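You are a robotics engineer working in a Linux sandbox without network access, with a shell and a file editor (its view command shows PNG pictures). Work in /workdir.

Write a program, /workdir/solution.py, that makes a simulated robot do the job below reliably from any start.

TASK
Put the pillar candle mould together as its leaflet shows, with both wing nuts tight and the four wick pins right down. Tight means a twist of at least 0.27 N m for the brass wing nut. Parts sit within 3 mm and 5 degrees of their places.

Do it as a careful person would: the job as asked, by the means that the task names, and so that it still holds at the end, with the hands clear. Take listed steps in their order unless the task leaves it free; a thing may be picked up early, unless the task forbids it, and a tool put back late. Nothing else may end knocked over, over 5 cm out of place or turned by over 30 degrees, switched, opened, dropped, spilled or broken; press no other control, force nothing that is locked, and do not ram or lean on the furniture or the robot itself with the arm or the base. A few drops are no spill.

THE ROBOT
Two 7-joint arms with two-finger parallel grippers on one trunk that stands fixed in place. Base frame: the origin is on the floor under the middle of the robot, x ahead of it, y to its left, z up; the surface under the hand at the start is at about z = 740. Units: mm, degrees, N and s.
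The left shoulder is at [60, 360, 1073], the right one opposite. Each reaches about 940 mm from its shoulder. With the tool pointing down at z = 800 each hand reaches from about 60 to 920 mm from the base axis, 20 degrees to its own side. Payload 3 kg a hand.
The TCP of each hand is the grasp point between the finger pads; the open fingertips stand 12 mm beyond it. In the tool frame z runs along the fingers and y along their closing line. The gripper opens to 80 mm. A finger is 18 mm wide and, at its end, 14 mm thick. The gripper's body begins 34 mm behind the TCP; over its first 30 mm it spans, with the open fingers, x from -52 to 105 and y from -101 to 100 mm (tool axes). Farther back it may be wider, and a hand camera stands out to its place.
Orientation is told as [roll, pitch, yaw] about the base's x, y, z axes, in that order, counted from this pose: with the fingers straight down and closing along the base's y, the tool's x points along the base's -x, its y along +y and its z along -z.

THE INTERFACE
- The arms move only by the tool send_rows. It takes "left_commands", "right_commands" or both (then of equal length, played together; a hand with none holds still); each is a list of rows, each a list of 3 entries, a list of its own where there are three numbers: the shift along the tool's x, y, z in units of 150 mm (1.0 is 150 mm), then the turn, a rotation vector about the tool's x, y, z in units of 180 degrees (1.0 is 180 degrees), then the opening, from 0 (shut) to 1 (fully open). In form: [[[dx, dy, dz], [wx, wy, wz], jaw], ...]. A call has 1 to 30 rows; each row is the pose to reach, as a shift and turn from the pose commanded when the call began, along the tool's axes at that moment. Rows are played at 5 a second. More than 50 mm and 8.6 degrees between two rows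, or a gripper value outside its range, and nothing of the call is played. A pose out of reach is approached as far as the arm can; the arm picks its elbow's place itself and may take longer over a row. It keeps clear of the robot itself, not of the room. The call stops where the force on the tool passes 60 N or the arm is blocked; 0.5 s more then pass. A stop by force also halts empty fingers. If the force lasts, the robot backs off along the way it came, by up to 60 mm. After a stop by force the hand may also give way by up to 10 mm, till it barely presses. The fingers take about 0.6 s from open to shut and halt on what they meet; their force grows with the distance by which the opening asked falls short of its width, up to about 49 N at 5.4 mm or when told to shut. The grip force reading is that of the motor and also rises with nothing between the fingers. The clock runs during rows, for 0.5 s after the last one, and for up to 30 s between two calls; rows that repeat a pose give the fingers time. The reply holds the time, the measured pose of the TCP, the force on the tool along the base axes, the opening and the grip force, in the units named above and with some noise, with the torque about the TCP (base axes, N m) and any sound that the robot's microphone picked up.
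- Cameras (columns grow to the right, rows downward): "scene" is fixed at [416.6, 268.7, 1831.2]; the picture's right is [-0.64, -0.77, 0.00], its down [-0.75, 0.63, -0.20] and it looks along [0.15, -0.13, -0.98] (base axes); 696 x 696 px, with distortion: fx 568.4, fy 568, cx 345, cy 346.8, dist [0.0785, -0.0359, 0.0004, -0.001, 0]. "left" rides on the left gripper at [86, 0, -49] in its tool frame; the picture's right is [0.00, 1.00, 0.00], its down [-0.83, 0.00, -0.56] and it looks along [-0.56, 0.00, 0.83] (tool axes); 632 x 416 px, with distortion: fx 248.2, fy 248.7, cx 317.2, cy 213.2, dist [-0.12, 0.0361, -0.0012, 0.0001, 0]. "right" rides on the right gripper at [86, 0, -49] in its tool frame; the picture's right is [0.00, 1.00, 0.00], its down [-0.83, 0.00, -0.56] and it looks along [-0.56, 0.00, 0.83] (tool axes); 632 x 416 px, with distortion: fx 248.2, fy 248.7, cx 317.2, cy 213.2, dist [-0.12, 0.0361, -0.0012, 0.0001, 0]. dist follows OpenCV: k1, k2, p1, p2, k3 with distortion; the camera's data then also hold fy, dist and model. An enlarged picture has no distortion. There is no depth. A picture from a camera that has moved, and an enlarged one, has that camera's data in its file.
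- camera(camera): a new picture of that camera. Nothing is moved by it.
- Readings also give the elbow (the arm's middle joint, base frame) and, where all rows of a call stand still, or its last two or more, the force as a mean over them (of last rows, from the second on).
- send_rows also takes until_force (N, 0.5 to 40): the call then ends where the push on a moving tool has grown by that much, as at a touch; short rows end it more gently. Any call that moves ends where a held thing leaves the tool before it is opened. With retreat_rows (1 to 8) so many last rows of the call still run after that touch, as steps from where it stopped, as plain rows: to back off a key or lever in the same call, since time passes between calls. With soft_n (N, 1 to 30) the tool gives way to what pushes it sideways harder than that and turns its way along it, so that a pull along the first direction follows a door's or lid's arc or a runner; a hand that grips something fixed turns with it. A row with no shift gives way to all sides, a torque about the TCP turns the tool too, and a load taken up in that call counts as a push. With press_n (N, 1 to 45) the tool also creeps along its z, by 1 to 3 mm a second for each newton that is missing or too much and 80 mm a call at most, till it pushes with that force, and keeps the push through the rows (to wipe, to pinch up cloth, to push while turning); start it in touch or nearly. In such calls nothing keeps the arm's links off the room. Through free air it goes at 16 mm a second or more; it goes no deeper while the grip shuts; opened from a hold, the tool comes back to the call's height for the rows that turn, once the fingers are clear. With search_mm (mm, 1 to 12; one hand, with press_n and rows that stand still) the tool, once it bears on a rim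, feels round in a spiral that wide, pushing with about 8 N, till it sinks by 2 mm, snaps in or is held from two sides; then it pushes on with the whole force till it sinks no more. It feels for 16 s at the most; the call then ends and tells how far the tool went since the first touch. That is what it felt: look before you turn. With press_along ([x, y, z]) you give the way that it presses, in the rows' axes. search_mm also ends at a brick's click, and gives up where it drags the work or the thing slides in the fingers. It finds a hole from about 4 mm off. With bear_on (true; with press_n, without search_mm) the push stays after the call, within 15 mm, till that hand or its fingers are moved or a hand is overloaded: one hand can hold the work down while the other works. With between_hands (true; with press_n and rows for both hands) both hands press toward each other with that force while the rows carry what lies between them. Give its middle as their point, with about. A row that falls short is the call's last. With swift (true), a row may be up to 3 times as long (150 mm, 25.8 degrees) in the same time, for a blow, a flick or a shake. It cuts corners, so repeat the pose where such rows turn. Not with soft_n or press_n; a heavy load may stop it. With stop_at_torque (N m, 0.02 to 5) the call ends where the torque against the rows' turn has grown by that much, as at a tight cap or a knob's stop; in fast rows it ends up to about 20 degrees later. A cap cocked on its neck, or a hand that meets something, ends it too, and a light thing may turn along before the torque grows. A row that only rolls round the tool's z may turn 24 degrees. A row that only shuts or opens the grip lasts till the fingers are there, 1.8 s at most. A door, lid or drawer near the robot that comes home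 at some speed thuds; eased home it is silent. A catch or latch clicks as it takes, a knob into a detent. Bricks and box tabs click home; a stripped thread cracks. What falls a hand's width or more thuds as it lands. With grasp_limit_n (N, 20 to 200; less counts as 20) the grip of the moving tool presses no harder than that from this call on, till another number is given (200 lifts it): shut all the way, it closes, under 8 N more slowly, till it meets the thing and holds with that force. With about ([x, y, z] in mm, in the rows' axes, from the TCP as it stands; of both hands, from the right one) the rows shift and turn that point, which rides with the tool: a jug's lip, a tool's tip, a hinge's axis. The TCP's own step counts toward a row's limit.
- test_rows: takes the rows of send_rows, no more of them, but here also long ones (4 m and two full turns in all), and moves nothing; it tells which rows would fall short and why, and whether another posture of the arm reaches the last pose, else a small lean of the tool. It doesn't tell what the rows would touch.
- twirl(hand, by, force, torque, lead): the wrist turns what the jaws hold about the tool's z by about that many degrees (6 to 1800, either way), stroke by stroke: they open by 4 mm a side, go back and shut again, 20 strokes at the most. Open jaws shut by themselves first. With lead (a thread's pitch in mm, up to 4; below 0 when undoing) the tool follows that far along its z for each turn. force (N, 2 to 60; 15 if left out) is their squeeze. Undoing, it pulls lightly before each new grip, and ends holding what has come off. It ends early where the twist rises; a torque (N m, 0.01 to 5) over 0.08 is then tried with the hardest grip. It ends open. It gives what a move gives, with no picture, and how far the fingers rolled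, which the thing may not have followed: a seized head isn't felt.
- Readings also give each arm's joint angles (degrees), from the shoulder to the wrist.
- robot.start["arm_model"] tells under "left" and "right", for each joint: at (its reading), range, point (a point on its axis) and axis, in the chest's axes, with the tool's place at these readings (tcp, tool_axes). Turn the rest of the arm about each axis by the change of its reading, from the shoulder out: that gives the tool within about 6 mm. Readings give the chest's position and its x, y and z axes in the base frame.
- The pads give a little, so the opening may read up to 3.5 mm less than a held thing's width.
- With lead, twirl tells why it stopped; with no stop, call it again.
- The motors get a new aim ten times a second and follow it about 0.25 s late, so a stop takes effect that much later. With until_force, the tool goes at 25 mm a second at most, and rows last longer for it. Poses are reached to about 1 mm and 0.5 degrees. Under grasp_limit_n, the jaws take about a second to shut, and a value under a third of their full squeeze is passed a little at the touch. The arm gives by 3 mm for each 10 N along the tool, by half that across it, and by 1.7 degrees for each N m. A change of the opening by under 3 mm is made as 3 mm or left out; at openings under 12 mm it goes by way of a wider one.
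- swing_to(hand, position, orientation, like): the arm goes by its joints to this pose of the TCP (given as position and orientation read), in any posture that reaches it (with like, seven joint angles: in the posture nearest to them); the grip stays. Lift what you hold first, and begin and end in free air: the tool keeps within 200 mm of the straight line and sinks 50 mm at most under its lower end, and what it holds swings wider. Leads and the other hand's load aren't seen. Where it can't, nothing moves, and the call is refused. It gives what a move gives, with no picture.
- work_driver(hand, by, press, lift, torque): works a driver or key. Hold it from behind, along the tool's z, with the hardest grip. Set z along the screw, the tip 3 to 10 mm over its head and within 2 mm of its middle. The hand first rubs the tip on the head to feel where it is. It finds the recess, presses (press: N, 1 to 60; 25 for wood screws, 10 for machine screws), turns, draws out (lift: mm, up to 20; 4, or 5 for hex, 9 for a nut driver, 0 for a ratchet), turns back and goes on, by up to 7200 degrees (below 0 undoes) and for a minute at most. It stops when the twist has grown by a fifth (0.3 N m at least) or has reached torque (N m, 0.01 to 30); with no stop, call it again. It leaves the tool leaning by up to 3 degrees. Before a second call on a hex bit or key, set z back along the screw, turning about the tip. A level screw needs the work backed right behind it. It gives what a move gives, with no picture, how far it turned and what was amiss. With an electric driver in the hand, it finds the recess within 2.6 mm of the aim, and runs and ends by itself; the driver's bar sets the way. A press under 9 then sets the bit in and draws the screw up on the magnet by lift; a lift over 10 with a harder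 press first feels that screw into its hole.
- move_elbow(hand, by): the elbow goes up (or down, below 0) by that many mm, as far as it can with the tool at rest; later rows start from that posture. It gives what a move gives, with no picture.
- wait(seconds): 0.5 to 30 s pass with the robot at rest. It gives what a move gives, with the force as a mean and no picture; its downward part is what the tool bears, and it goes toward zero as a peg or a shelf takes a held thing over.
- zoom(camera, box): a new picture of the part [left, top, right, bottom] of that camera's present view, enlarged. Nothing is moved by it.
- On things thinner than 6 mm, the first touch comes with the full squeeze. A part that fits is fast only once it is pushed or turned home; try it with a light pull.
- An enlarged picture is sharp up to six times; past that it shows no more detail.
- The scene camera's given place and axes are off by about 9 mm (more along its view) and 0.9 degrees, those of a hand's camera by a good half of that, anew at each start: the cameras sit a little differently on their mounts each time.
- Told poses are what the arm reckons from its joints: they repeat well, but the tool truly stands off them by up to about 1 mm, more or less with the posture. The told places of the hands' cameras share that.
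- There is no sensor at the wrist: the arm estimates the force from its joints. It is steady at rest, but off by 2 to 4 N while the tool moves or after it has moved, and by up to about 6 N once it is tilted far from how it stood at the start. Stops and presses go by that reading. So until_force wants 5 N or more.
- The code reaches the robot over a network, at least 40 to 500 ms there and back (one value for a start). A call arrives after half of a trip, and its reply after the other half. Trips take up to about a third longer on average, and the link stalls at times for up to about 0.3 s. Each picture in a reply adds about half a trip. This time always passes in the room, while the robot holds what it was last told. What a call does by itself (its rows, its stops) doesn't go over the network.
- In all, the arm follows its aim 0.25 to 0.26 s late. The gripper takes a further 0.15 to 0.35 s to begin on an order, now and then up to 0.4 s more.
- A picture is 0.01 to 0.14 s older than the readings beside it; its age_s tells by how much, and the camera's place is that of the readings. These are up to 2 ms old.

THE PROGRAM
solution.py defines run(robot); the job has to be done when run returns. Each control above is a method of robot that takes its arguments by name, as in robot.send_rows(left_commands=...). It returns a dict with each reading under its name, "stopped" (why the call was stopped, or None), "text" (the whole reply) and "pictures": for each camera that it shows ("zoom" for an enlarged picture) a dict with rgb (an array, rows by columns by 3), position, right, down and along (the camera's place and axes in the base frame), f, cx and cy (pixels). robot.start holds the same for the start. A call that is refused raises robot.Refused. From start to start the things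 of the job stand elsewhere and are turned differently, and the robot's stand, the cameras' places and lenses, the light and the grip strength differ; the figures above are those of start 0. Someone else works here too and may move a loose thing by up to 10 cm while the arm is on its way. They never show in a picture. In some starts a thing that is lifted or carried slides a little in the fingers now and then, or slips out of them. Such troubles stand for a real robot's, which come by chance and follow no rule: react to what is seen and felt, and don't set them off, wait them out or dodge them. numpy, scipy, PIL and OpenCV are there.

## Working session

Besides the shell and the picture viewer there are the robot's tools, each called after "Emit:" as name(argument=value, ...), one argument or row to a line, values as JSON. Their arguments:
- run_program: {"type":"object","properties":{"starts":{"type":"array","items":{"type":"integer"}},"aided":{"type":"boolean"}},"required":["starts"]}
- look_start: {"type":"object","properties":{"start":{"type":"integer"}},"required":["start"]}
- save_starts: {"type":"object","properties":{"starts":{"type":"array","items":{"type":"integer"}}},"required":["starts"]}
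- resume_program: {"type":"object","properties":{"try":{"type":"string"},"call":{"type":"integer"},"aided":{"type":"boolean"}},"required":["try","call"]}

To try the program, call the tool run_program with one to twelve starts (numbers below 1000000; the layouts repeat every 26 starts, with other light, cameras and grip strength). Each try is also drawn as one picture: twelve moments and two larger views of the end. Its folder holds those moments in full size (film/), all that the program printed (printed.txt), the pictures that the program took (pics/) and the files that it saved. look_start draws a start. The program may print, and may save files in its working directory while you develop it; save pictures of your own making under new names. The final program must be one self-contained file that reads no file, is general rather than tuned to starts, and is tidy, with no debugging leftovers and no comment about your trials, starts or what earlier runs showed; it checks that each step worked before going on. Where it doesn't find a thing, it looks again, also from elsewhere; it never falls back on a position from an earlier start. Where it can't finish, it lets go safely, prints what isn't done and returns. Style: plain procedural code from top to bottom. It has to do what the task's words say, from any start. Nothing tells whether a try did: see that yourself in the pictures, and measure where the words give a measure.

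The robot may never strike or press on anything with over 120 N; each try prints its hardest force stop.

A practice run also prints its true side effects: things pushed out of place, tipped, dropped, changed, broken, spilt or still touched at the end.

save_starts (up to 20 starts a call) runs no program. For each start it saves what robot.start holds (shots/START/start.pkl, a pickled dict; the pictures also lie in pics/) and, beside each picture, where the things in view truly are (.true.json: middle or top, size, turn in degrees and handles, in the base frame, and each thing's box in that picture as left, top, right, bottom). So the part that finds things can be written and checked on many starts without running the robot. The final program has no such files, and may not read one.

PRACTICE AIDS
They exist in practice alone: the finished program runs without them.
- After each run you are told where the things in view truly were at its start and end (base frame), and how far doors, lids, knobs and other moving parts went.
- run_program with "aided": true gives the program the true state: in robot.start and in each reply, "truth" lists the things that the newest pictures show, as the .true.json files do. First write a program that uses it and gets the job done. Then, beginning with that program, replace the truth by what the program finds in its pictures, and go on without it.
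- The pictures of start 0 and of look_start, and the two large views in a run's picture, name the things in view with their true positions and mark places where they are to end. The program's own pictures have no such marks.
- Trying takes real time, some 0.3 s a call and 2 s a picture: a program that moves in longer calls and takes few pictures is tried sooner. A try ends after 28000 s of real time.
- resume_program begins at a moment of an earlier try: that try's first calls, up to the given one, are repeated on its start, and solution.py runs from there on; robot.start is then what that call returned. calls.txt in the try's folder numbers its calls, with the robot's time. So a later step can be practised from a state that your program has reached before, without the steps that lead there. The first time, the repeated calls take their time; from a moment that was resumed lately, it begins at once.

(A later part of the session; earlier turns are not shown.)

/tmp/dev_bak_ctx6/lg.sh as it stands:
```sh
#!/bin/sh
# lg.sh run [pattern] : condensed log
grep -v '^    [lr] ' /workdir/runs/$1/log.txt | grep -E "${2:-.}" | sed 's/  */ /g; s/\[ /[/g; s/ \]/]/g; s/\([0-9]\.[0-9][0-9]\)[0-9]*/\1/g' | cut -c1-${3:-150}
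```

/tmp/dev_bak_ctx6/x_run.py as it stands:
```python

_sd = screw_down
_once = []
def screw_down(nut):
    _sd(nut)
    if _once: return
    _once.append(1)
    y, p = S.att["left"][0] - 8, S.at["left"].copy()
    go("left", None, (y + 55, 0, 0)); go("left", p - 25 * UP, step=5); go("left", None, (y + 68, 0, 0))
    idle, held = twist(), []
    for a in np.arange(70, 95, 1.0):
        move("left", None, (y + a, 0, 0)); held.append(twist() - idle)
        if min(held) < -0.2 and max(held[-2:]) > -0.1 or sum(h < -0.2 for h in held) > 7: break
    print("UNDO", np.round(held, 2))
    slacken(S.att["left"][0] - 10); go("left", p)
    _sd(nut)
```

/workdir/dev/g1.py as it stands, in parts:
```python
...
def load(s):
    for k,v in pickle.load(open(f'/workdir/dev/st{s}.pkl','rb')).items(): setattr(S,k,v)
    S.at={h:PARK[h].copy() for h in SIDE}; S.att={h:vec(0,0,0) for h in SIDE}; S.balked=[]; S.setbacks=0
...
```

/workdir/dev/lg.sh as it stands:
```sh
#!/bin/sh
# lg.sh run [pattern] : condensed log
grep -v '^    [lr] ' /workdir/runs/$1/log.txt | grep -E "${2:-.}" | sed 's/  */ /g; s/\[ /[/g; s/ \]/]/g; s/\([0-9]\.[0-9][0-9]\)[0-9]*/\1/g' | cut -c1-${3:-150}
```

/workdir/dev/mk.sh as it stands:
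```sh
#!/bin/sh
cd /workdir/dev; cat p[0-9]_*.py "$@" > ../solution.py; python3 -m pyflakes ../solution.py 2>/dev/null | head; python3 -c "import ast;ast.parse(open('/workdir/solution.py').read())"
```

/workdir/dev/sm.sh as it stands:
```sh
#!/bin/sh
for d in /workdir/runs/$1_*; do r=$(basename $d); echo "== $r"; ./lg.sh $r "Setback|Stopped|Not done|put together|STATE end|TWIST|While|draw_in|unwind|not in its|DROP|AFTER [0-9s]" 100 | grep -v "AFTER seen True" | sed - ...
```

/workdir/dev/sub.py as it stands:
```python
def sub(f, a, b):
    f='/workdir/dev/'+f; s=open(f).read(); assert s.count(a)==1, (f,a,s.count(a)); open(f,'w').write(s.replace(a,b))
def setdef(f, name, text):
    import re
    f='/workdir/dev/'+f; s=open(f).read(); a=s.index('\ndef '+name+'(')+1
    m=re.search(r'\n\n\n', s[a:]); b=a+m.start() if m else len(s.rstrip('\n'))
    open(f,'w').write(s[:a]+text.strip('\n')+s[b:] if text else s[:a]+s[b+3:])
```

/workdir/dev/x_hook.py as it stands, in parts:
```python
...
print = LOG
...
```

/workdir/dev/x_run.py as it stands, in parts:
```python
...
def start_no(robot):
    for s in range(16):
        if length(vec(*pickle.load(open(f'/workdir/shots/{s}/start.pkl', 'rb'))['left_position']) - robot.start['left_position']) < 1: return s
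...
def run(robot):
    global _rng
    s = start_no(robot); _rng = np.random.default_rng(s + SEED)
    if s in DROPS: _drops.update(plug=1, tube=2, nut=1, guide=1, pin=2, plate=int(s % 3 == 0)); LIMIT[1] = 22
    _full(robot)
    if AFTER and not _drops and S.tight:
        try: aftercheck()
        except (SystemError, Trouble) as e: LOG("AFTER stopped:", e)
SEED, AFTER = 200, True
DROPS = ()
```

Emit:
run_program(
  starts=[9,37,38,33,30,40,52,41],
)

```text
start 9: the program ran to its end; ended at 1564 s after 810 calls; force stops 0; side effects: none; picture: runs/052_start9/film.png
truly, at the start (base frame, mm): mould stand middle [657.0, 150.0, 792.0], turned -98.0 degrees; red tip plug middle [454.0, 288.0, 746.0], turned -75.0 degrees; mould tube middle [487.0, 119.0, 770.0], turned 139.0 degrees; blue pin guide middle [556.0, -108.0, 742.0], turned -138.0 degrees; wick pin middle [698.0, -142.0, 799.0], turned -93.0 degrees; red tip plug middle [583.0, 453.0, 746.0], turned 42.0 degrees; mould tube middle [584.0, 377.0, 770.0], turned -70.0 degrees; blue pin guide middle [557.0, -14.0, 742.0], turned -95.0 degrees; wick pin middle [740.0, -144.0, 799.0], turned -93.0 degrees; red tip plug middle [433.0, 365.0, 746.0], turned -82.0 degrees; mould tube middle [671.0, 447.0, 770.0], turned -155.0 degrees; blue pin guide middle [783.0, -258.0, 742.0], turned 114.0 degrees; wick pin middle [784.0, -145.0, 799.0], turned -93.0 degrees; red tip plug middle [669.0, 363.0, 746.0], turned -169.0 degrees; mould tube middle [786.0, 336.0, 770.0], turned -82.0 degrees; blue pin guide middle [440.0, -188.0, 742.0], turned 96.0 degrees
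truly, at the end (base frame, mm): mould stand middle [656.0, 150.0, 792.0], turned -98.0 degrees; red tip plug middle [662.0, 177.0, 758.0], turned -82.0 degrees; mould tube middle [652.0, 124.0, 795.0], turned 138.0 degrees; blue pin guide middle [670.0, 231.0, 840.0], turned -73.0 degrees; wick pin middle [670.0, 231.0, 806.0], turned -70.0 degrees; red tip plug middle [645.0, 70.0, 758.0], turned 147.0 degrees; mould tube middle [668.0, 230.0, 795.0], turned -124.0 degrees; blue pin guide middle [655.0, 123.0, 840.0], turned -152.0 degrees; wick pin middle [661.0, 178.0, 806.0], turned -96.0 degrees; red tip plug middle [669.0, 230.0, 758.0], turned 175.0 degrees; mould tube middle [662.0, 177.0, 795.0], turned -155.0 degrees; blue pin guide middle [646.0, 70.0, 840.0], turned 164.0 degrees; wick pin middle [654.0, 123.0, 806.0], turned -95.0 degrees; red tip plug middle [653.0, 124.0, 758.0], turned 173.0 degrees; mould tube middle [646.0, 70.0, 795.0], turned -80.0 degrees; blue pin guide middle [661.0, 178.0, 840.0], turned 108.0 degrees

start 37: the program crashed; ended at 0 s after 0 calls; force stops 0; side effects: none; picture: runs/052_start37/film.png
truly, at the start (base frame, mm): mould stand middle [689.0, 191.0, 791.0], turned -87.0 degrees; red tip plug middle [571.0, 230.0, 745.0], turned 149.0 degrees; mould tube middle [582.0, 429.0, 769.0], turned 40.0 degrees; blue pin guide middle [864.0, -30.0, 742.0], turned 110.0 degrees; wick pin middle [632.0, -77.0, 798.0], turned -80.0 degrees; red tip plug middle [412.0, 379.0, 745.0], turned 7.0 degrees; mould tube middle [805.0, 499.0, 769.0], turned 162.0 degrees; blue pin guide middle [746.0, 10.0, 742.0], turned 179.0 degrees; wick pin middle [673.0, -70.0, 798.0], turned -80.0 degrees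; red tip plug middle [579.0, 342.0, 745.0], turned -27.0 degrees; mould tube middle [604.0, 504.0, 769.0], turned 160.0 degrees; blue pin guide middle [553.0, -126.0, 742.0], turned 44.0 degrees; wick pin middle [716.0, -61.0, 798.0], turned -80.0 degrees; red tip plug middle [832.0, 412.0, 745.0], turned -116.0 degrees; mould tube middle [765.0, 343.0, 769.0], turned 175.0 degrees; blue pin guide middle [837.0, -133.0, 742.0], turned 164.0 degrees
truly, at the end (base frame, mm): mould stand middle [689.0, 191.0, 791.0], turned -87.0 degrees; red tip plug middle [571.0, 230.0, 745.0], turned 149.0 degrees; mould tube middle [582.0, 429.0, 769.0], turned 40.0 degrees; blue pin guide middle [864.0, -30.0, 742.0], turned 110.0 degrees; wick pin middle [632.0, -77.0, 798.0], turned -80.0 degrees; red tip plug middle [412.0, 379.0, 745.0], turned 7.0 degrees; mould tube middle [805.0, 499.0, 769.0], turned 162.0 degrees; blue pin guide middle [746.0, 10.0, 742.0], turned 179.0 degrees; wick pin middle [673.0, -70.0, 798.0], turned -80.0 degrees; red tip plug middle [579.0, 342.0, 745.0], turned -27.0 degrees; mould tube middle [604.0, 504.0, 769.0], turned 160.0 degrees; blue pin guide middle [553.0, -126.0, 742.0], turned 44.0 degrees; wick pin middle [716.0, -61.0, 798.0], turned -80.0 degrees; red tip plug middle [832.0, 412.0, 745.0], turned -116.0 degrees; mould tube middle [765.0, 343.0, 769.0], turned 175.0 degrees; blue pin guide middle [837.0, -133.0, 742.0], turned 164.0 degrees
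Traceback (most recent call last):
  File "solution.py", line 2140, in run
    s = start_no(robot); _rng = np.random.default_rng(s + SEED)
                                                      ~~^~~~~~
TypeError: unsupported operand type(s) for +: 'NoneType' and 'int'

start 38: the program crashed; ended at 0 s after 0 calls; force stops 0; side effects: none; picture: runs/052_start38/film.png
truly, at the start (base frame, mm): mould stand middle [644.0, 312.0, 801.0], turned -79.0 degrees; red tip plug middle [639.0, 528.0, 756.0], turned -21.0 degrees; mould tube middle [580.0, 603.0, 780.0], turned -174.0 degrees; blue pin guide middle [511.0, 286.0, 752.0], turned -76.0 degrees; wick pin middle [566.0, -34.0, 809.0], turned -89.0 degrees; red tip plug middle [451.0, 551.0, 756.0], turned -95.0 degrees; mould tube middle [444.0, 406.0, 780.0], turned -123.0 degrees; blue pin guide middle [576.0, 104.0, 752.0], turned -125.0 degrees; wick pin middle [608.0, -33.0, 809.0], turned -89.0 degrees; red tip plug middle [880.0, 636.0, 756.0], turned -85.0 degrees; mould tube middle [738.0, 591.0, 780.0], turned 76.0 degrees; blue pin guide middle [487.0, 191.0, 752.0], turned -92.0 degrees; wick pin middle [652.0, -31.0, 809.0], turned -89.0 degrees; red tip plug middle [544.0, 509.0, 756.0], turned 159.0 degrees; mould tube middle [805.0, 591.0, 780.0], turned -81.0 degrees; blue pin guide middle [757.0, 96.0, 752.0], turned 37.0 degrees
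truly, at the end (base frame, mm): mould stand middle [644.0, 312.0, 801.0], turned -79.0 degrees; red tip plug middle [639.0, 528.0, 756.0], turned -21.0 degrees; mould tube middle [580.0, 603.0, 780.0], turned -174.0 degrees; blue pin guide middle [511.0, 286.0, 752.0], turned -76.0 degrees; wick pin middle [566.0, -34.0, 809.0], turned -89.0 degrees; red tip plug middle [451.0, 551.0, 756.0], turned -95.0 degrees; mould tube middle [444.0, 406.0, 780.0], turned -123.0 degrees; blue pin guide middle [576.0, 104.0, 752.0], turned -125.0 degrees; wick pin middle [608.0, -33.0, 809.0], turned -89.0 degrees; red tip plug middle [880.0, 636.0, 756.0], turned -85.0 degrees; mould tube middle [738.0, 591.0, 780.0], turned 76.0 degrees; blue pin guide middle [487.0, 191.0, 752.0], turned -92.0 degrees; wick pin middle [652.0, -31.0, 809.0], turned -89.0 degrees; red tip plug middle [544.0, 509.0, 756.0], turned 159.0 degrees; mould tube middle [805.0, 591.0, 780.0], turned -81.0 degrees; blue pin guide middle [757.0, 96.0, 752.0], turned 37.0 degrees
Traceback (most recent call last):
  File "solution.py", line 2140, in run
    s = start_no(robot); _rng = np.random.default_rng(s + SEED)
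                                                      ~~^~~~~~
TypeError: unsupported operand type(s) for +: 'NoneType' and 'int'

start 33: the program crashed; ended at 0 s after 0 calls; force stops 0; side effects: none; picture: runs/052_start33/film.png
truly, at the start (base frame, mm): mould stand middle [649.0, 129.0, 802.0], turned -93.0 degrees; red tip plug middle [767.0, 327.0, 756.0], turned -128.0 degrees; mould tube middle [915.0, 372.0, 780.0], turned -44.0 degrees; blue pin guide middle [544.0, -55.0, 752.0], turned 178.0 degrees; wick pin middle [665.0, -153.0, 809.0], turned -127.0 degrees; red tip plug middle [519.0, 121.0, 756.0], turned -80.0 degrees; mould tube middle [659.0, 455.0, 780.0], turned 138.0 degrees; blue pin guide middle [592.0, -165.0, 752.0], turned -16.0 degrees; wick pin middle [699.0, -178.0, 809.0], turned -127.0 degrees; red tip plug middle [575.0, 304.0, 756.0], turned 176.0 degrees; mould tube middle [482.0, 404.0, 780.0], turned -89.0 degrees; blue pin guide middle [422.0, -38.0, 752.0], turned -160.0 degrees; wick pin middle [735.0, -203.0, 809.0], turned -127.0 degrees; red tip plug middle [553.0, 475.0, 756.0], turned 2.0 degrees; mould tube middle [821.0, 411.0, 780.0], turned 108.0 degrees; blue pin guide middle [497.0, -136.0, 752.0], turned -143.0 degrees
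truly, at the end (base frame, mm): mould stand middle [649.0, 129.0, 802.0], turned -93.0 degrees; red tip plug middle [767.0, 327.0, 756.0], turned -128.0 degrees; mould tube middle [915.0, 372.0, 780.0], turned -44.0 degrees; blue pin guide middle [544.0, -55.0, 752.0], turned 178.0 degrees; wick pin middle [665.0, -153.0, 809.0], turned -127.0 degrees; red tip plug middle [519.0, 121.0, 756.0], turned -80.0 degrees; mould tube middle [659.0, 455.0, 780.0], turned 138.0 degrees; blue pin guide middle [592.0, -165.0, 752.0], turned -16.0 degrees; wick pin middle [699.0, -178.0, 809.0], turned -127.0 degrees; red tip plug middle [575.0, 304.0, 756.0], turned 176.0 degrees; mould tube middle [482.0, 404.0, 780.0], turned -89.0 degrees; blue pin guide middle [422.0, -38.0, 752.0], turned -160.0 degrees; wick pin middle [735.0, -203.0, 809.0], turned -127.0 degrees; red tip plug middle [553.0, 475.0, 756.0], turned 2.0 degrees; mould tube middle [821.0, 411.0, 780.0], turned 108.0 degrees; blue pin guide middle [497.0, -136.0, 752.0], turned -143.0 degrees
Traceback (most recent call last):
  File "solution.py", line 2140, in run
    s = start_no(robot); _rng = np.random.default_rng(s + SEED)
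                                                      ~~^~~~~~
TypeError: unsupported operand type(s) for +: 'NoneType' and 'int'

start 30: the program crashed; ended at 0 s after 0 calls; force stops 0; side effects: none; picture: runs/052_start30/film.png
truly, at the start (base frame, mm): mould stand middle [679.0, 65.0, 801.0], turned -101.0 degrees; red tip plug middle [697.0, 380.0, 756.0], turned 81.0 degrees; mould tube middle [494.0, 201.0, 780.0], turned 99.0 degrees; blue pin guide middle [564.0, 4.0, 752.0], turned -167.0 degrees; wick pin middle [611.0, -234.0, 809.0], turned -106.0 degrees; red tip plug middle [524.0, 443.0, 756.0], turned -127.0 degrees; mould tube middle [774.0, 329.0, 780.0], turned 51.0 degrees; blue pin guide middle [454.0, -125.0, 752.0], turned -80.0 degrees; wick pin middle [651.0, -245.0, 809.0], turned -106.0 degrees; red tip plug middle [589.0, 270.0, 756.0], turned 11.0 degrees; mould tube middle [451.0, 298.0, 780.0], turned 27.0 degrees; blue pin guide middle [848.0, -195.0, 752.0], turned -124.0 degrees; wick pin middle [694.0, -256.0, 809.0], turned -106.0 degrees; red tip plug middle [845.0, 273.0, 756.0], turned -93.0 degrees; mould tube middle [859.0, 357.0, 780.0], turned 148.0 degrees; blue pin guide middle [774.0, -166.0, 752.0], turned 38.0 degrees
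truly, at the end (base frame, mm): mould stand middle [679.0, 65.0, 801.0], turned -101.0 degrees; red tip plug middle [697.0, 380.0, 756.0], turned 81.0 degrees; mould tube middle [494.0, 201.0, 780.0], turned 99.0 degrees; blue pin guide middle [564.0, 4.0, 752.0], turned -167.0 degrees; wick pin middle [611.0, -234.0, 809.0], turned -106.0 degrees; red tip plug middle [524.0, 443.0, 756.0], turned -127.0 degrees; mould tube middle [774.0, 329.0, 780.0], turned 51.0 degrees; blue pin guide middle [454.0, -125.0, 752.0], turned -80.0 degrees; wick pin middle [651.0, -245.0, 809.0], turned -106.0 degrees; red tip plug middle [589.0, 270.0, 756.0], turned 11.0 degrees; mould tube middle [451.0, 298.0, 780.0], turned 27.0 degrees; blue pin guide middle [848.0, -195.0, 752.0], turned -124.0 degrees; wick pin middle [694.0, -256.0, 809.0], turned -106.0 degrees; red tip plug middle [845.0, 273.0, 756.0], turned -93.0 degrees; mould tube middle [859.0, 357.0, 780.0], turned 148.0 degrees; blue pin guide middle [774.0, -166.0, 752.0], turned 38.0 degrees
Traceback (most recent call last):
  File "solution.py", line 2140, in run
    s = start_no(robot); _rng = np.random.default_rng(s + SEED)
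                                                      ~~^~~~~~
TypeError: unsupported operand type(s) for +: 'NoneType' and 'int'

start 40: the program crashed; ended at 0 s after 0 calls; force stops 0; side effects: none; picture: runs/052_start40/film.png
truly, at the start (base frame, mm): mould stand middle [672.0, 190.0, 788.0], turned -94.0 degrees; red tip plug middle [497.0, 286.0, 742.0], turned 43.0 degrees; mould tube middle [628.0, 424.0, 766.0], turned 104.0 degrees; blue pin guide middle [563.0, 93.0, 739.0], turned 162.0 degrees; wick pin middle [682.0, -93.0, 795.0], turned -105.0 degrees; red tip plug middle [507.0, 391.0, 742.0], turned -120.0 degrees; mould tube middle [793.0, 380.0, 766.0], turned -137.0 degrees; blue pin guide middle [479.0, 127.0, 739.0], turned 19.0 degrees; wick pin middle [722.0, -104.0, 795.0], turned -105.0 degrees; red tip plug middle [750.0, 478.0, 742.0], turned -14.0 degrees; mould tube middle [951.0, 448.0, 766.0], turned -178.0 degrees; blue pin guide middle [669.0, -21.0, 739.0], turned -135.0 degrees; wick pin middle [765.0, -114.0, 795.0], turned -105.0 degrees; red tip plug middle [828.0, 458.0, 742.0], turned 112.0 degrees; mould tube middle [436.0, 382.0, 766.0], turned 92.0 degrees; blue pin guide middle [564.0, -145.0, 739.0], turned 122.0 degrees
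truly, at the end (base frame, mm): mould stand middle [672.0, 190.0, 788.0], turned -94.0 degrees; red tip plug middle [497.0, 286.0, 742.0], turned 43.0 degrees; mould tube middle [628.0, 424.0, 766.0], turned 104.0 degrees; blue pin guide middle [563.0, 93.0, 739.0], turned 162.0 degrees; wick pin middle [682.0, -93.0, 795.0], turned -105.0 degrees; red tip plug middle [507.0, 391.0, 742.0], turned -120.0 degrees; mould tube middle [793.0, 380.0, 766.0], turned -137.0 degrees; blue pin guide middle [479.0, 127.0, 739.0], turned 19.0 degrees; wick pin middle [722.0, -104.0, 795.0], turned -105.0 degrees; red tip plug middle [750.0, 478.0, 742.0], turned -14.0 degrees; mould tube middle [951.0, 448.0, 766.0], turned -178.0 degrees; blue pin guide middle [669.0, -21.0, 739.0], turned -135.0 degrees; wick pin middle [765.0, -114.0, 795.0], turned -105.0 degrees; red tip plug middle [828.0, 458.0, 742.0], turned 112.0 degrees; mould tube middle [436.0, 382.0, 766.0], turned 92.0 degrees; blue pin guide middle [564.0, -145.0, 739.0], turned 122.0 degrees
Traceback (most recent call last):
  File "solution.py", line 2140, in run
    s = start_no(robot); _rng = np.random.default_rng(s + SEED)
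                                                      ~~^~~~~~
TypeError: unsupported operand type(s) for +: 'NoneType' and 'int'

start 52: the program crashed; ended at 0 s after 0 calls; force stops 0; side effects: none; picture: runs/052_start52/film.png
truly, at the start (base frame, mm): mould stand middle [670.0, 136.0, 796.0], turned -99.0 degrees; red tip plug middle [702.0, 510.0, 751.0], turned -131.0 degrees; mould tube middle [613.0, 506.0, 775.0], turned 60.0 degrees; blue pin guide middle [836.0, -110.0, 747.0], turned 60.0 degrees; wick pin middle [545.0, -138.0, 803.0], turned -65.0 degrees; red tip plug middle [764.0, 389.0, 751.0], turned 11.0 degrees; mould tube middle [509.0, 323.0, 775.0], turned 128.0 degrees; blue pin guide middle [551.0, 118.0, 747.0], turned 159.0 degrees; wick pin middle [583.0, -120.0, 803.0], turned -65.0 degrees; red tip plug middle [680.0, 358.0, 751.0], turned 70.0 degrees; mould tube middle [398.0, 386.0, 775.0], turned -179.0 degrees; blue pin guide middle [461.0, 66.0, 747.0], turned -54.0 degrees; wick pin middle [622.0, -100.0, 803.0], turned -65.0 degrees; red tip plug middle [842.0, 418.0, 751.0], turned -108.0 degrees; mould tube middle [907.0, 491.0, 775.0], turned 88.0 degrees; blue pin guide middle [586.0, 221.0, 747.0], turned 168.0 degrees
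truly, at the end (base frame, mm): mould stand middle [670.0, 136.0, 796.0], turned -99.0 degrees; red tip plug middle [702.0, 510.0, 751.0], turned -131.0 degrees; mould tube middle [613.0, 506.0, 775.0], turned 60.0 degrees; blue pin guide middle [836.0, -110.0, 747.0], turned 60.0 degrees; wick pin middle [545.0, -138.0, 803.0], turned -65.0 degrees; red tip plug middle [764.0, 389.0, 751.0], turned 11.0 degrees; mould tube middle [509.0, 323.0, 775.0], turned 128.0 degrees; blue pin guide middle [551.0, 118.0, 747.0], turned 159.0 degrees; wick pin middle [583.0, -120.0, 803.0], turned -65.0 degrees; red tip plug middle [680.0, 358.0, 751.0], turned 70.0 degrees; mould tube middle [398.0, 386.0, 775.0], turned -179.0 degrees; blue pin guide middle [461.0, 66.0, 747.0], turned -54.0 degrees; wick pin middle [622.0, -100.0, 803.0], turned -65.0 degrees; red tip plug middle [842.0, 418.0, 751.0], turned -108.0 degrees; mould tube middle [907.0, 491.0, 775.0], turned 88.0 degrees; blue pin guide middle [586.0, 221.0, 747.0], turned 168.0 degrees
Traceback (most recent call last):
  File "solution.py", line 2140, in run
    s = start_no(robot); _rng = np.random.default_rng(s + SEED)
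                                                      ~~^~~~~~
TypeError: unsupported operand type(s) for +: 'NoneType' and 'int'

start 41: the program crashed; ended at 0 s after 0 calls; force stops 0; side effects: none; picture: runs/052_start41/film.png
truly, at the start (base frame, mm): mould stand middle [640.0, 146.0, 806.0], turned -92.0 degrees; red tip plug middle [401.0, 309.0, 760.0], turned 0.0 degrees; mould tube middle [487.0, 266.0, 784.0], turned 120.0 degrees; blue pin guide middle [889.0, -137.0, 756.0], turned -84.0 degrees; wick pin middle [681.0, -147.0, 813.0], turned -86.0 degrees; red tip plug middle [608.0, 347.0, 760.0], turned 141.0 degrees; mould tube middle [615.0, 428.0, 784.0], turned -35.0 degrees; blue pin guide middle [419.0, 206.0, 756.0], turned -77.0 degrees; wick pin middle [723.0, -145.0, 813.0], turned -86.0 degrees; red tip plug middle [941.0, 421.0, 760.0], turned -152.0 degrees; mould tube middle [714.0, 443.0, 784.0], turned -99.0 degrees; blue pin guide middle [489.0, 40.0, 756.0], turned -152.0 degrees; wick pin middle [767.0, -140.0, 813.0], turned -86.0 degrees; red tip plug middle [706.0, 352.0, 760.0], turned 45.0 degrees; mould tube middle [814.0, 417.0, 784.0], turned -87.0 degrees; blue pin guide middle [590.0, -157.0, 756.0], turned -10.0 degrees
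truly, at the end (base frame, mm): mould stand middle [640.0, 146.0, 806.0], turned -92.0 degrees; red tip plug middle [401.0, 309.0, 760.0], turned 0.0 degrees; mould tube middle [487.0, 266.0, 784.0], turned 120.0 degrees; blue pin guide middle [889.0, -137.0, 756.0], turned -84.0 degrees; wick pin middle [681.0, -147.0, 813.0], turned -86.0 degrees; red tip plug middle [608.0, 347.0, 760.0], turned 141.0 degrees; mould tube middle [615.0, 428.0, 784.0], turned -35.0 degrees; blue pin guide middle [419.0, 206.0, 756.0], turned -77.0 degrees; wick pin middle [723.0, -145.0, 813.0], turned -86.0 degrees; red tip plug middle [941.0, 421.0, 760.0], turned -152.0 degrees; mould tube middle [714.0, 443.0, 784.0], turned -99.0 degrees; blue pin guide middle [489.0, 40.0, 756.0], turned -152.0 degrees; wick pin middle [767.0, -140.0, 813.0], turned -86.0 degrees; red tip plug middle [706.0, 352.0, 760.0], turned 45.0 degrees; mould tube middle [814.0, 417.0, 784.0], turned -87.0 degrees; blue pin guide middle [590.0, -157.0, 756.0], turned -10.0 degrees
Traceback (most recent call last):
  File "solution.py", line 2140, in run
    s = start_no(robot); _rng = np.random.default_rng(s + SEED)
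                                                      ~~^~~~~~
TypeError: unsupported operand type(s) for +: 'NoneType' and 'int'
```

```bash
cd /workdir/dev; ./sm.sh 052 | head -3; grep -c "leant on" ../runs/052_start9/log.txt; grep "^REST" ../runs/052_start9/log.txt | cut -c1-60 | head -30; grep -n "def start_no" -A4 x_run.py; ls ../shots; ls ../runs/052_start37; python3 - <<'E'
import pickle
for s in (0,26):
    d=pickle.load(open(f'/workdir/shots/{s}/start.pkl','rb')); print(d['left_position'],d['right_position'])
E
```

```text
== 052_start30
== 052_start33
== 052_start37
0
REST firm 2.132221358326433
REST plug -0.06777864167361258 [0.2 1.2 2.3]
REST plug 0.04076174287206413 [-2.   0.9  3.1]
REST firm 1.4949502343229142
REST plug 0.09495023432293692 [-1.   0.1  3.1]
REST firm 1.2569638707740296
REST plug -0.043036129225924924 [-2.  -0.3  3.2]
REST tube 0.9291020236580607 [-0.1 -0.2  1.9]
REST tube 2.852212778419471 [-1.5  0.2  1.2]
REST tube 0.6440786054736236 [-0.6 -0.2  3.6]
REST tube 0.4170065212395002 [-1.1 -0.3  3.8]
REST plate 0.10188019701411122 [-3.9  1.7 10. ]
REST nut 0.3192360086793542 [-1.1  0.2  3. ]
REST nut 0.44167513419517945 [-0.9 -1.9  0.9]
REST guide 1.2032654276551966 [-2.   0.4  2.8]
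REST guide 0.7294950912073546 [-0.5  0.4  2.7]
REST guide 0.6158966596807431 [-0.6 -0.7  2. ]
REST guide 0.33693703137510056 [-1.7  0.3  3.2]
REST pin -4.950790454038611 [-1.1  0.4  2.2]
REST pin -4.896789865689016 [-0.9  0.   2.1]
REST pin -4.742381633089394 [-2.5  0.   2. ]
REST pin -5.311623666973901 [-1.   1.4  2.3]
10:def start_no(robot):
11-    for s in range(16):
12-        if length(vec(*pickle.load(open(f'/workdir/shots/{s}/start.pkl', 'rb'))['left_position']) - robot.start['left_position']) < 1: return s
13-_drops, _due = {}, {}
14-_pk = pick
0
1
10
11
12
13
14
15
2
3
4
5
6
7
8
9
film
film.png
pics
printed.txt
solution.py
[648.7, 182.4, 1037.5] [463.0, -225.1, 1076.2]grep: /workdir/runs/052_start30/log.txt: No such file or directory
grep: /workdir/runs/052_start30/log.txt: No such file or directory
grep: /workdir/runs/052_start33/log.txt: No such file or directory
grep: /workdir/runs/052_start33/log.txt: No such file or directory
grep: /workdir/runs/052_start37/log.txt: No such file or directory
grep: /workdir/runs/052_start37/log.txt: No such file or directory
Traceback (most recent call last):
  File "<stdin>", line 3, in <module>
FileNotFoundError: [Errno 2] No such file or directory: '/workdir/shots/26/start.pkl'
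```

```bash
cd /workdir/dev; python3 - <<'E'
from sub import *
s=open('x_run.py').read()
a=s.index('def start_no'); b=s.index('_drops, _due')
s=s[:a]+s[b:]
s=s.replace("s = start_no(robot); _rng = np.random.default_rng(s + SEED)","_rng = np.random.default_rng(int(abs(sum(robot.start['left_position'])) * 10) + SEED)").replace("if s in DROPS:","if DROPS:").replace("DROPS = ()","DROPS = False")
open('x_run.py','w').write(s)
E
./mk.sh x_hook.py x_run.py; tail -12 ../solution.py; ./sm.sh 052 2>/dev/null | tail -2
cat > smoke.py <<'E'
import pickle, runpy, os, tempfile
os.chdir(tempfile.mkdtemp())
class Done(BaseException): pass
class R:
    class Refused(Exception): pass
    start = pickle.load(open('/workdir/shots/0/start.pkl','rb'))
    def send_rows(self, **k): raise Done
try: runpy.run_path('/workdir/solution.py')['run'](R())
except Done: print('smoke ok')
E
python3 smoke.py
```

```text
        LOG('AFTER', ' '.join(out), seen_in_place(nut, None, 8.5), heading(nut.pose[1][:, 0])); park(hand)
_full = run
def run(robot):
    global _rng
    _rng = np.random.default_rng(int(abs(sum(robot.start['left_position'])) * 10) + SEED)
    if DROPS: _drops.update(plug=1, tube=2, nut=1, guide=1, pin=2, plate=int(s % 3 == 0)); LIMIT[1] = 22
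    _full(robot)
    if AFTER and not _drops and S.tight:
        try: aftercheck()
        except (SystemError, Trouble) as e: LOG("AFTER stopped:", e)
SEED, AFTER = 200, True
DROPS = False
== 052_start9
T1.66@68;T0.62@-69;T1.57@68;T0.85@-70;The mould is put together.;end t1490.5;A-2:0.55;A-2:1.28; T3525 c
smoke ok
```

```bash
cd /workdir/dev; sed -i 's/plate=int(s % 3 == 0)/plate=int(_rng.uniform() < 0.3)/' x_run.py; ./mk.sh x_hook.py x_run.py; python3 smoke.py
```

```text
smoke ok
```

Emit:
run_program(
  starts=[37,38,33,30,40,52,41,34],
)

```text
start 37: the program ran to its end; ended at 1924 s after 987 calls; force stops 0; side effects: none; picture: runs/053_start37/film.png
truly, at the start (base frame, mm): mould stand middle [689.0, 191.0, 791.0], turned -87.0 degrees; red tip plug middle [571.0, 230.0, 745.0], turned 149.0 degrees; mould tube middle [582.0, 429.0, 769.0], turned 40.0 degrees; blue pin guide middle [864.0, -30.0, 742.0], turned 110.0 degrees; wick pin middle [632.0, -77.0, 798.0], turned -80.0 degrees; red tip plug middle [412.0, 379.0, 745.0], turned 7.0 degrees; mould tube middle [805.0, 499.0, 769.0], turned 162.0 degrees; blue pin guide middle [746.0, 10.0, 742.0], turned 179.0 degrees; wick pin middle [673.0, -70.0, 798.0], turned -80.0 degrees; red tip plug middle [579.0, 342.0, 745.0], turned -27.0 degrees; mould tube middle [604.0, 504.0, 769.0], turned 160.0 degrees; blue pin guide middle [553.0, -126.0, 742.0], turned 44.0 degrees; wick pin middle [716.0, -61.0, 798.0], turned -80.0 degrees; red tip plug middle [832.0, 412.0, 745.0], turned -116.0 degrees; mould tube middle [765.0, 343.0, 769.0], turned 175.0 degrees; blue pin guide middle [837.0, -133.0, 742.0], turned 164.0 degrees
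truly, at the end (base frame, mm): mould stand middle [697.0, 191.0, 791.0], turned -90.0 degrees; red tip plug middle [696.0, 272.0, 757.0], turned 47.0 degrees; mould tube middle [698.0, 164.0, 794.0], turned 38.0 degrees; blue pin guide middle [697.0, 110.0, 840.0], turned 36.0 degrees; wick pin middle [698.0, 218.0, 806.0], turned -82.0 degrees; red tip plug middle [697.0, 218.0, 757.0], turned 41.0 degrees; mould tube middle [697.0, 272.0, 794.0], turned -132.0 degrees; blue pin guide middle [698.0, 217.0, 840.0], turned 175.0 degrees; wick pin middle [697.0, 164.0, 805.0], turned -85.0 degrees; red tip plug middle [697.0, 164.0, 757.0], turned -46.0 degrees; mould tube middle [696.0, 109.0, 794.0], turned -67.0 degrees; blue pin guide middle [697.0, 271.0, 840.0], turned -28.0 degrees; wick pin middle [697.0, 272.0, 806.0], turned -117.0 degrees; red tip plug middle [695.0, 109.0, 757.0], turned 81.0 degrees; mould tube middle [698.0, 219.0, 794.0], turned 176.0 degrees; blue pin guide middle [697.0, 164.0, 840.0], turned 103.0 degrees

start 38: the program ran to its end; ended at 397 s after 217 calls; force stops 0; side effects: none; picture: runs/053_start38/film.png
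truly, at the start (base frame, mm): mould stand middle [644.0, 312.0, 801.0], turned -79.0 degrees; red tip plug middle [639.0, 528.0, 756.0], turned -21.0 degrees; mould tube middle [580.0, 603.0, 780.0], turned -174.0 degrees; blue pin guide middle [511.0, 286.0, 752.0], turned -76.0 degrees; wick pin middle [566.0, -34.0, 809.0], turned -89.0 degrees; red tip plug middle [451.0, 551.0, 756.0], turned -95.0 degrees; mould tube middle [444.0, 406.0, 780.0], turned -123.0 degrees; blue pin guide middle [576.0, 104.0, 752.0], turned -125.0 degrees; wick pin middle [608.0, -33.0, 809.0], turned -89.0 degrees; red tip plug middle [880.0, 636.0, 756.0], turned -85.0 degrees; mould tube middle [738.0, 591.0, 780.0], turned 76.0 degrees; blue pin guide middle [487.0, 191.0, 752.0], turned -92.0 degrees; wick pin middle [652.0, -31.0, 809.0], turned -89.0 degrees; red tip plug middle [544.0, 509.0, 756.0], turned 159.0 degrees; mould tube middle [805.0, 591.0, 780.0], turned -81.0 degrees; blue pin guide middle [757.0, 96.0, 752.0], turned 37.0 degrees
truly, at the end (base frame, mm): mould stand middle [644.0, 312.0, 801.0], turned -79.0 degrees; red tip plug middle [637.0, 528.0, 756.0], turned -19.0 degrees; mould tube middle [586.0, 604.0, 780.0], turned -172.0 degrees; blue pin guide middle [511.0, 286.0, 752.0], turned -76.0 degrees; wick pin middle [566.0, -34.0, 809.0], turned -89.0 degrees; red tip plug middle [542.0, 620.0, 756.0], turned -174.0 degrees; mould tube middle [444.0, 406.0, 780.0], turned -123.0 degrees; blue pin guide middle [576.0, 104.0, 752.0], turned -125.0 degrees; wick pin middle [608.0, -33.0, 809.0], turned -89.0 degrees; red tip plug middle [880.0, 636.0, 756.0], turned -85.0 degrees; mould tube middle [738.0, 591.0, 780.0], turned 76.0 degrees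; blue pin guide middle [487.0, 191.0, 752.0], turned -92.0 degrees; wick pin middle [652.0, -31.0, 809.0], turned -89.0 degrees; red tip plug middle [502.0, 495.0, 756.0], turned 110.0 degrees; mould tube middle [805.0, 591.0, 780.0], turned -81.0 degrees; blue pin guide middle [757.0, 96.0, 752.0], turned 37.0 degrees

start 33: the program ran to its end; ended at 1224 s after 803 calls; force stops 0; side effects: none; picture: runs/053_start33/film.png
truly, at the start (base frame, mm): mould stand middle [649.0, 129.0, 802.0], turned -93.0 degrees; red tip plug middle [767.0, 327.0, 756.0], turned -128.0 degrees; mould tube middle [915.0, 372.0, 780.0], turned -44.0 degrees; blue pin guide middle [544.0, -55.0, 752.0], turned 178.0 degrees; wick pin middle [665.0, -153.0, 809.0], turned -127.0 degrees; red tip plug middle [519.0, 121.0, 756.0], turned -80.0 degrees; mould tube middle [659.0, 455.0, 780.0], turned 138.0 degrees; blue pin guide middle [592.0, -165.0, 752.0], turned -16.0 degrees; wick pin middle [699.0, -178.0, 809.0], turned -127.0 degrees; red tip plug middle [575.0, 304.0, 756.0], turned 176.0 degrees; mould tube middle [482.0, 404.0, 780.0], turned -89.0 degrees; blue pin guide middle [422.0, -38.0, 752.0], turned -160.0 degrees; wick pin middle [735.0, -203.0, 809.0], turned -127.0 degrees; red tip plug middle [553.0, 475.0, 756.0], turned 2.0 degrees; mould tube middle [821.0, 411.0, 780.0], turned 108.0 degrees; blue pin guide middle [497.0, -136.0, 752.0], turned -143.0 degrees
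truly, at the end (base frame, mm): mould stand middle [648.0, 129.0, 802.0], turned -93.0 degrees; red tip plug middle [654.0, 210.0, 768.0], turned 107.0 degrees; mould tube middle [643.0, 47.0, 805.0], turned -91.0 degrees; blue pin guide middle [651.0, 156.0, 850.0], turned 178.0 degrees; wick pin middle [655.0, 209.0, 816.0], turned -88.0 degrees; red tip plug middle [651.0, 156.0, 768.0], turned -85.0 degrees; mould tube middle [648.0, 102.0, 805.0], turned 138.0 degrees; blue pin guide middle [645.0, 48.0, 850.0], turned -1.0 degrees; wick pin middle [650.0, 156.0, 816.0], turned -125.0 degrees; red tip plug middle [644.0, 47.0, 768.0], turned 49.0 degrees; mould tube middle [654.0, 210.0, 805.0], turned -173.0 degrees; blue pin guide middle [648.0, 101.0, 850.0], turned -147.0 degrees; wick pin middle [648.0, 101.0, 816.0], turned -123.0 degrees; red tip plug middle [647.0, 102.0, 768.0], turned 20.0 degrees; mould tube middle [651.0, 156.0, 805.0], turned 107.0 degrees; blue pin guide middle [655.0, 209.0, 850.0], turned -77.0 degrees

start 30: the program ran to its end; ended at 1506 s after 957 calls; force stops 0; side effects: none; picture: runs/053_start30/film.png
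truly, at the start (base frame, mm): mould stand middle [679.0, 65.0, 801.0], turned -101.0 degrees; red tip plug middle [697.0, 380.0, 756.0], turned 81.0 degrees; mould tube middle [494.0, 201.0, 780.0], turned 99.0 degrees; blue pin guide middle [564.0, 4.0, 752.0], turned -167.0 degrees; wick pin middle [611.0, -234.0, 809.0], turned -106.0 degrees; red tip plug middle [524.0, 443.0, 756.0], turned -127.0 degrees; mould tube middle [774.0, 329.0, 780.0], turned 51.0 degrees; blue pin guide middle [454.0, -125.0, 752.0], turned -80.0 degrees; wick pin middle [651.0, -245.0, 809.0], turned -106.0 degrees; red tip plug middle [589.0, 270.0, 756.0], turned 11.0 degrees; mould tube middle [451.0, 298.0, 780.0], turned 27.0 degrees; blue pin guide middle [848.0, -195.0, 752.0], turned -124.0 degrees; wick pin middle [694.0, -256.0, 809.0], turned -106.0 degrees; red tip plug middle [845.0, 273.0, 756.0], turned -93.0 degrees; mould tube middle [859.0, 357.0, 780.0], turned 148.0 degrees; blue pin guide middle [774.0, -166.0, 752.0], turned 38.0 degrees
truly, at the end (base frame, mm): mould stand middle [678.0, 65.0, 801.0], turned -101.0 degrees; red tip plug middle [673.0, 38.0, 768.0], turned 118.0 degrees; mould tube middle [685.0, 90.0, 805.0], turned 78.0 degrees; blue pin guide middle [695.0, 145.0, 850.0], turned -106.0 degrees; wick pin middle [694.0, 145.0, 816.0], turned -66.0 degrees; red tip plug middle [694.0, 144.0, 768.0], turned 170.0 degrees; mould tube middle [674.0, 38.0, 805.0], turned 52.0 degrees; blue pin guide middle [684.0, 92.0, 850.0], turned -73.0 degrees; wick pin middle [684.0, 92.0, 816.0], turned -104.0 degrees; red tip plug middle [684.0, 90.0, 768.0], turned 4.0 degrees; mould tube middle [694.0, 145.0, 805.0], turned 31.0 degrees; blue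 pin guide middle [663.0, -13.0, 850.0], turned -76.0 degrees; wick pin middle [674.0, 38.0, 816.0], turned -103.0 degrees; red tip plug middle [663.0, -15.0, 768.0], turned -171.0 degrees; mould tube middle [663.0, -16.0, 805.0], turned 129.0 degrees; blue pin guide middle [674.0, 39.0, 850.0], turned 93.0 degrees

start 40: the program ran to its end; ended at 1615 s after 1023 calls; force stops 1, the hardest at 60 N; side effects: none; picture: runs/053_start40/film.png
truly, at the start (base frame, mm): mould stand middle [672.0, 190.0, 788.0], turned -94.0 degrees; red tip plug middle [497.0, 286.0, 742.0], turned 43.0 degrees; mould tube middle [628.0, 424.0, 766.0], turned 104.0 degrees; blue pin guide middle [563.0, 93.0, 739.0], turned 162.0 degrees; wick pin middle [682.0, -93.0, 795.0], turned -105.0 degrees; red tip plug middle [507.0, 391.0, 742.0], turned -120.0 degrees; mould tube middle [793.0, 380.0, 766.0], turned -137.0 degrees; blue pin guide middle [479.0, 127.0, 739.0], turned 19.0 degrees; wick pin middle [722.0, -104.0, 795.0], turned -105.0 degrees; red tip plug middle [750.0, 478.0, 742.0], turned -14.0 degrees; mould tube middle [951.0, 448.0, 766.0], turned -178.0 degrees; blue pin guide middle [669.0, -21.0, 739.0], turned -135.0 degrees; wick pin middle [765.0, -114.0, 795.0], turned -105.0 degrees; red tip plug middle [828.0, 458.0, 742.0], turned 112.0 degrees; mould tube middle [436.0, 382.0, 766.0], turned 92.0 degrees; blue pin guide middle [564.0, -145.0, 739.0], turned 122.0 degrees
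truly, at the end (base frame, mm): mould stand middle [668.0, 190.0, 788.0], turned -94.0 degrees; red tip plug middle [669.0, 217.0, 754.0], turned 57.0 degrees; mould tube middle [666.0, 163.0, 791.0], turned 104.0 degrees; blue pin guide middle [666.0, 163.0, 837.0], turned 122.0 degrees; wick pin middle [674.0, 271.0, 803.0], turned -59.0 degrees; red tip plug middle [662.0, 109.0, 754.0], turned -24.0 degrees; mould tube middle [673.0, 272.0, 791.0], turned -71.0 degrees; blue pin guide middle [674.0, 271.0, 837.0], turned 84.0 degrees; wick pin middle [662.0, 109.0, 802.0], turned -121.0 degrees; red tip plug middle [673.0, 272.0, 754.0], turned -76.0 degrees; mould tube middle [662.0, 109.0, 791.0], turned 117.0 degrees; blue pin guide middle [663.0, 109.0, 837.0], turned -123.0 degrees; wick pin middle [670.0, 217.0, 803.0], turned 180.0 degrees; red tip plug middle [665.0, 164.0, 754.0], turned 110.0 degrees; mould tube middle [669.0, 218.0, 791.0], turned 86.0 degrees; blue pin guide middle [670.0, 216.0, 837.0], turned -131.0 degrees

start 52: the program ran to its end; ended at 1357 s after 903 calls; force stops 0; side effects: none; picture: runs/053_start52/film.png
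truly, at the start (base frame, mm): mould stand middle [670.0, 136.0, 796.0], turned -99.0 degrees; red tip plug middle [702.0, 510.0, 751.0], turned -131.0 degrees; mould tube middle [613.0, 506.0, 775.0], turned 60.0 degrees; blue pin guide middle [836.0, -110.0, 747.0], turned 60.0 degrees; wick pin middle [545.0, -138.0, 803.0], turned -65.0 degrees; red tip plug middle [764.0, 389.0, 751.0], turned 11.0 degrees; mould tube middle [509.0, 323.0, 775.0], turned 128.0 degrees; blue pin guide middle [551.0, 118.0, 747.0], turned 159.0 degrees; wick pin middle [583.0, -120.0, 803.0], turned -65.0 degrees; red tip plug middle [680.0, 358.0, 751.0], turned 70.0 degrees; mould tube middle [398.0, 386.0, 775.0], turned -179.0 degrees; blue pin guide middle [461.0, 66.0, 747.0], turned -54.0 degrees; wick pin middle [622.0, -100.0, 803.0], turned -65.0 degrees; red tip plug middle [842.0, 418.0, 751.0], turned -108.0 degrees; mould tube middle [907.0, 491.0, 775.0], turned 88.0 degrees; blue pin guide middle [586.0, 221.0, 747.0], turned 168.0 degrees
truly, at the end (base frame, mm): mould stand middle [668.0, 135.0, 796.0], turned -99.0 degrees; red tip plug middle [655.0, 56.0, 762.0], turned 108.0 degrees; mould tube middle [673.0, 162.0, 800.0], turned 118.0 degrees; blue pin guide middle [656.0, 54.0, 845.0], turned 102.0 degrees; wick pin middle [656.0, 55.0, 811.0], turned -72.0 degrees; red tip plug middle [673.0, 162.0, 763.0], turned 20.0 degrees; mould tube middle [683.0, 215.0, 800.0], turned 126.0 degrees; blue pin guide middle [665.0, 108.0, 845.0], turned 126.0 degrees; wick pin middle [673.0, 161.0, 811.0], turned -65.0 degrees; red tip plug middle [664.0, 109.0, 762.0], turned 71.0 degrees; mould tube middle [663.0, 109.0, 799.0], turned -174.0 degrees;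 blue pin guide middle [673.0, 161.0, 845.0], turned 3.0 degrees; wick pin middle [683.0, 215.0, 811.0], turned -65.0 degrees; red tip plug middle [682.0, 215.0, 763.0], turned 172.0 degrees; mould tube middle [655.0, 56.0, 799.0], turned 154.0 degrees; blue pin guide middle [682.0, 215.0, 845.0], turned 108.0 degrees

start 41: the program ran to its end; ended at 2260 s after 1285 calls; force stops 1, the hardest at 60 N; side effects: none; picture: runs/053_start41/film.png
truly, at the start (base frame, mm): mould stand middle [640.0, 146.0, 806.0], turned -92.0 degrees; red tip plug middle [401.0, 309.0, 760.0], turned 0.0 degrees; mould tube middle [487.0, 266.0, 784.0], turned 120.0 degrees; blue pin guide middle [889.0, -137.0, 756.0], turned -84.0 degrees; wick pin middle [681.0, -147.0, 813.0], turned -86.0 degrees; red tip plug middle [608.0, 347.0, 760.0], turned 141.0 degrees; mould tube middle [615.0, 428.0, 784.0], turned -35.0 degrees; blue pin guide middle [419.0, 206.0, 756.0], turned -77.0 degrees; wick pin middle [723.0, -145.0, 813.0], turned -86.0 degrees; red tip plug middle [941.0, 421.0, 760.0], turned -152.0 degrees; mould tube middle [714.0, 443.0, 784.0], turned -99.0 degrees; blue pin guide middle [489.0, 40.0, 756.0], turned -152.0 degrees; wick pin middle [767.0, -140.0, 813.0], turned -86.0 degrees; red tip plug middle [706.0, 352.0, 760.0], turned 45.0 degrees; mould tube middle [814.0, 417.0, 784.0], turned -87.0 degrees; blue pin guide middle [590.0, -157.0, 756.0], turned -10.0 degrees
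truly, at the end (base frame, mm): mould stand middle [637.0, 146.0, 806.0], turned -92.0 degrees; red tip plug middle [640.0, 228.0, 772.0], turned -53.0 degrees; mould tube middle [637.0, 120.0, 809.0], turned 120.0 degrees; blue pin guide middle [636.0, 64.0, 854.0], turned -33.0 degrees; wick pin middle [641.0, 227.0, 820.0], turned -65.0 degrees; red tip plug middle [637.0, 120.0, 772.0], turned 153.0 degrees; mould tube middle [638.0, 173.0, 809.0], turned -90.0 degrees; blue pin guide middle [640.0, 173.0, 854.0], turned -76.0 degrees; wick pin middle [640.0, 173.0, 820.0], turned -80.0 degrees; red tip plug middle [635.0, 65.0, 772.0], turned -61.0 degrees; mould tube middle [635.0, 64.0, 809.0], turned -121.0 degrees; blue pin guide middle [641.0, 227.0, 854.0], turned -87.0 degrees; wick pin middle [636.0, 119.0, 820.0], turned -80.0 degrees; red tip plug middle [638.0, 173.0, 772.0], turned 3.0 degrees; mould tube middle [641.0, 228.0, 809.0], turned 158.0 degrees; blue pin guide middle [636.0, 119.0, 854.0], turned 22.0 degrees

start 34: the program ran to its end; ended at 1549 s after 935 calls; force stops 0; side effects: none; picture: runs/053_start34/film.png
truly, at the start (base frame, mm): mould stand middle [699.0, 133.0, 797.0], turned -95.0 degrees; red tip plug middle [602.0, 457.0, 751.0], turned 21.0 degrees; mould tube middle [545.0, 243.0, 775.0], turned -12.0 degrees; blue pin guide middle [525.0, -1.0, 748.0], turned 39.0 degrees; wick pin middle [694.0, -122.0, 804.0], turned -101.0 degrees; red tip plug middle [813.0, 479.0, 751.0], turned 4.0 degrees; mould tube middle [563.0, 382.0, 775.0], turned -179.0 degrees; blue pin guide middle [809.0, -44.0, 748.0], turned -62.0 degrees; wick pin middle [735.0, -129.0, 804.0], turned -101.0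 degrees; red tip plug middle [755.0, 345.0, 751.0], turned 102.0 degrees; mould tube middle [688.0, 451.0, 775.0], turned -3.0 degrees; blue pin guide middle [595.0, -34.0, 748.0], turned -104.0 degrees; wick pin middle [778.0, -136.0, 804.0], turned -101.0 degrees; red tip plug middle [834.0, 348.0, 751.0], turned -93.0 degrees; mould tube middle [907.0, 449.0, 775.0], turned 54.0 degrees; blue pin guide middle [893.0, -173.0, 748.0], turned -58.0 degrees
truly, at the end (base frame, mm): mould stand middle [699.0, 131.0, 797.0], turned -95.0 degrees; red tip plug middle [697.0, 104.0, 763.0], turned 54.0 degrees; mould tube middle [697.0, 103.0, 800.0], turned -15.0 degrees; blue pin guide middle [706.0, 211.0, 846.0], turned 110.0 degrees; wick pin middle [706.0, 211.0, 812.0], turned -43.0 degrees; red tip plug middle [692.0, 50.0, 763.0], turned 110.0 degrees; mould tube middle [706.0, 212.0, 800.0], turned 156.0 degrees; blue pin guide middle [698.0, 104.0, 846.0], turned -7.0 degrees; wick pin middle [701.0, 158.0, 812.0], turned -103.0 degrees; red tip plug middle [706.0, 212.0, 763.0], turned 23.0 degrees; mould tube middle [700.0, 159.0, 800.0], turned 13.0 degrees; blue pin guide middle [702.0, 157.0, 846.0], turned -103.0 degrees; wick pin middle [698.0, 103.0, 811.0], turned -94.0 degrees; red tip plug middle [700.0, 159.0, 763.0], turned -50.0 degrees; mould tube middle [692.0, 49.0, 800.0], turned 136.0 degrees; blue pin guide middle [693.0, 51.0, 846.0], turned -9.0 degrees
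```

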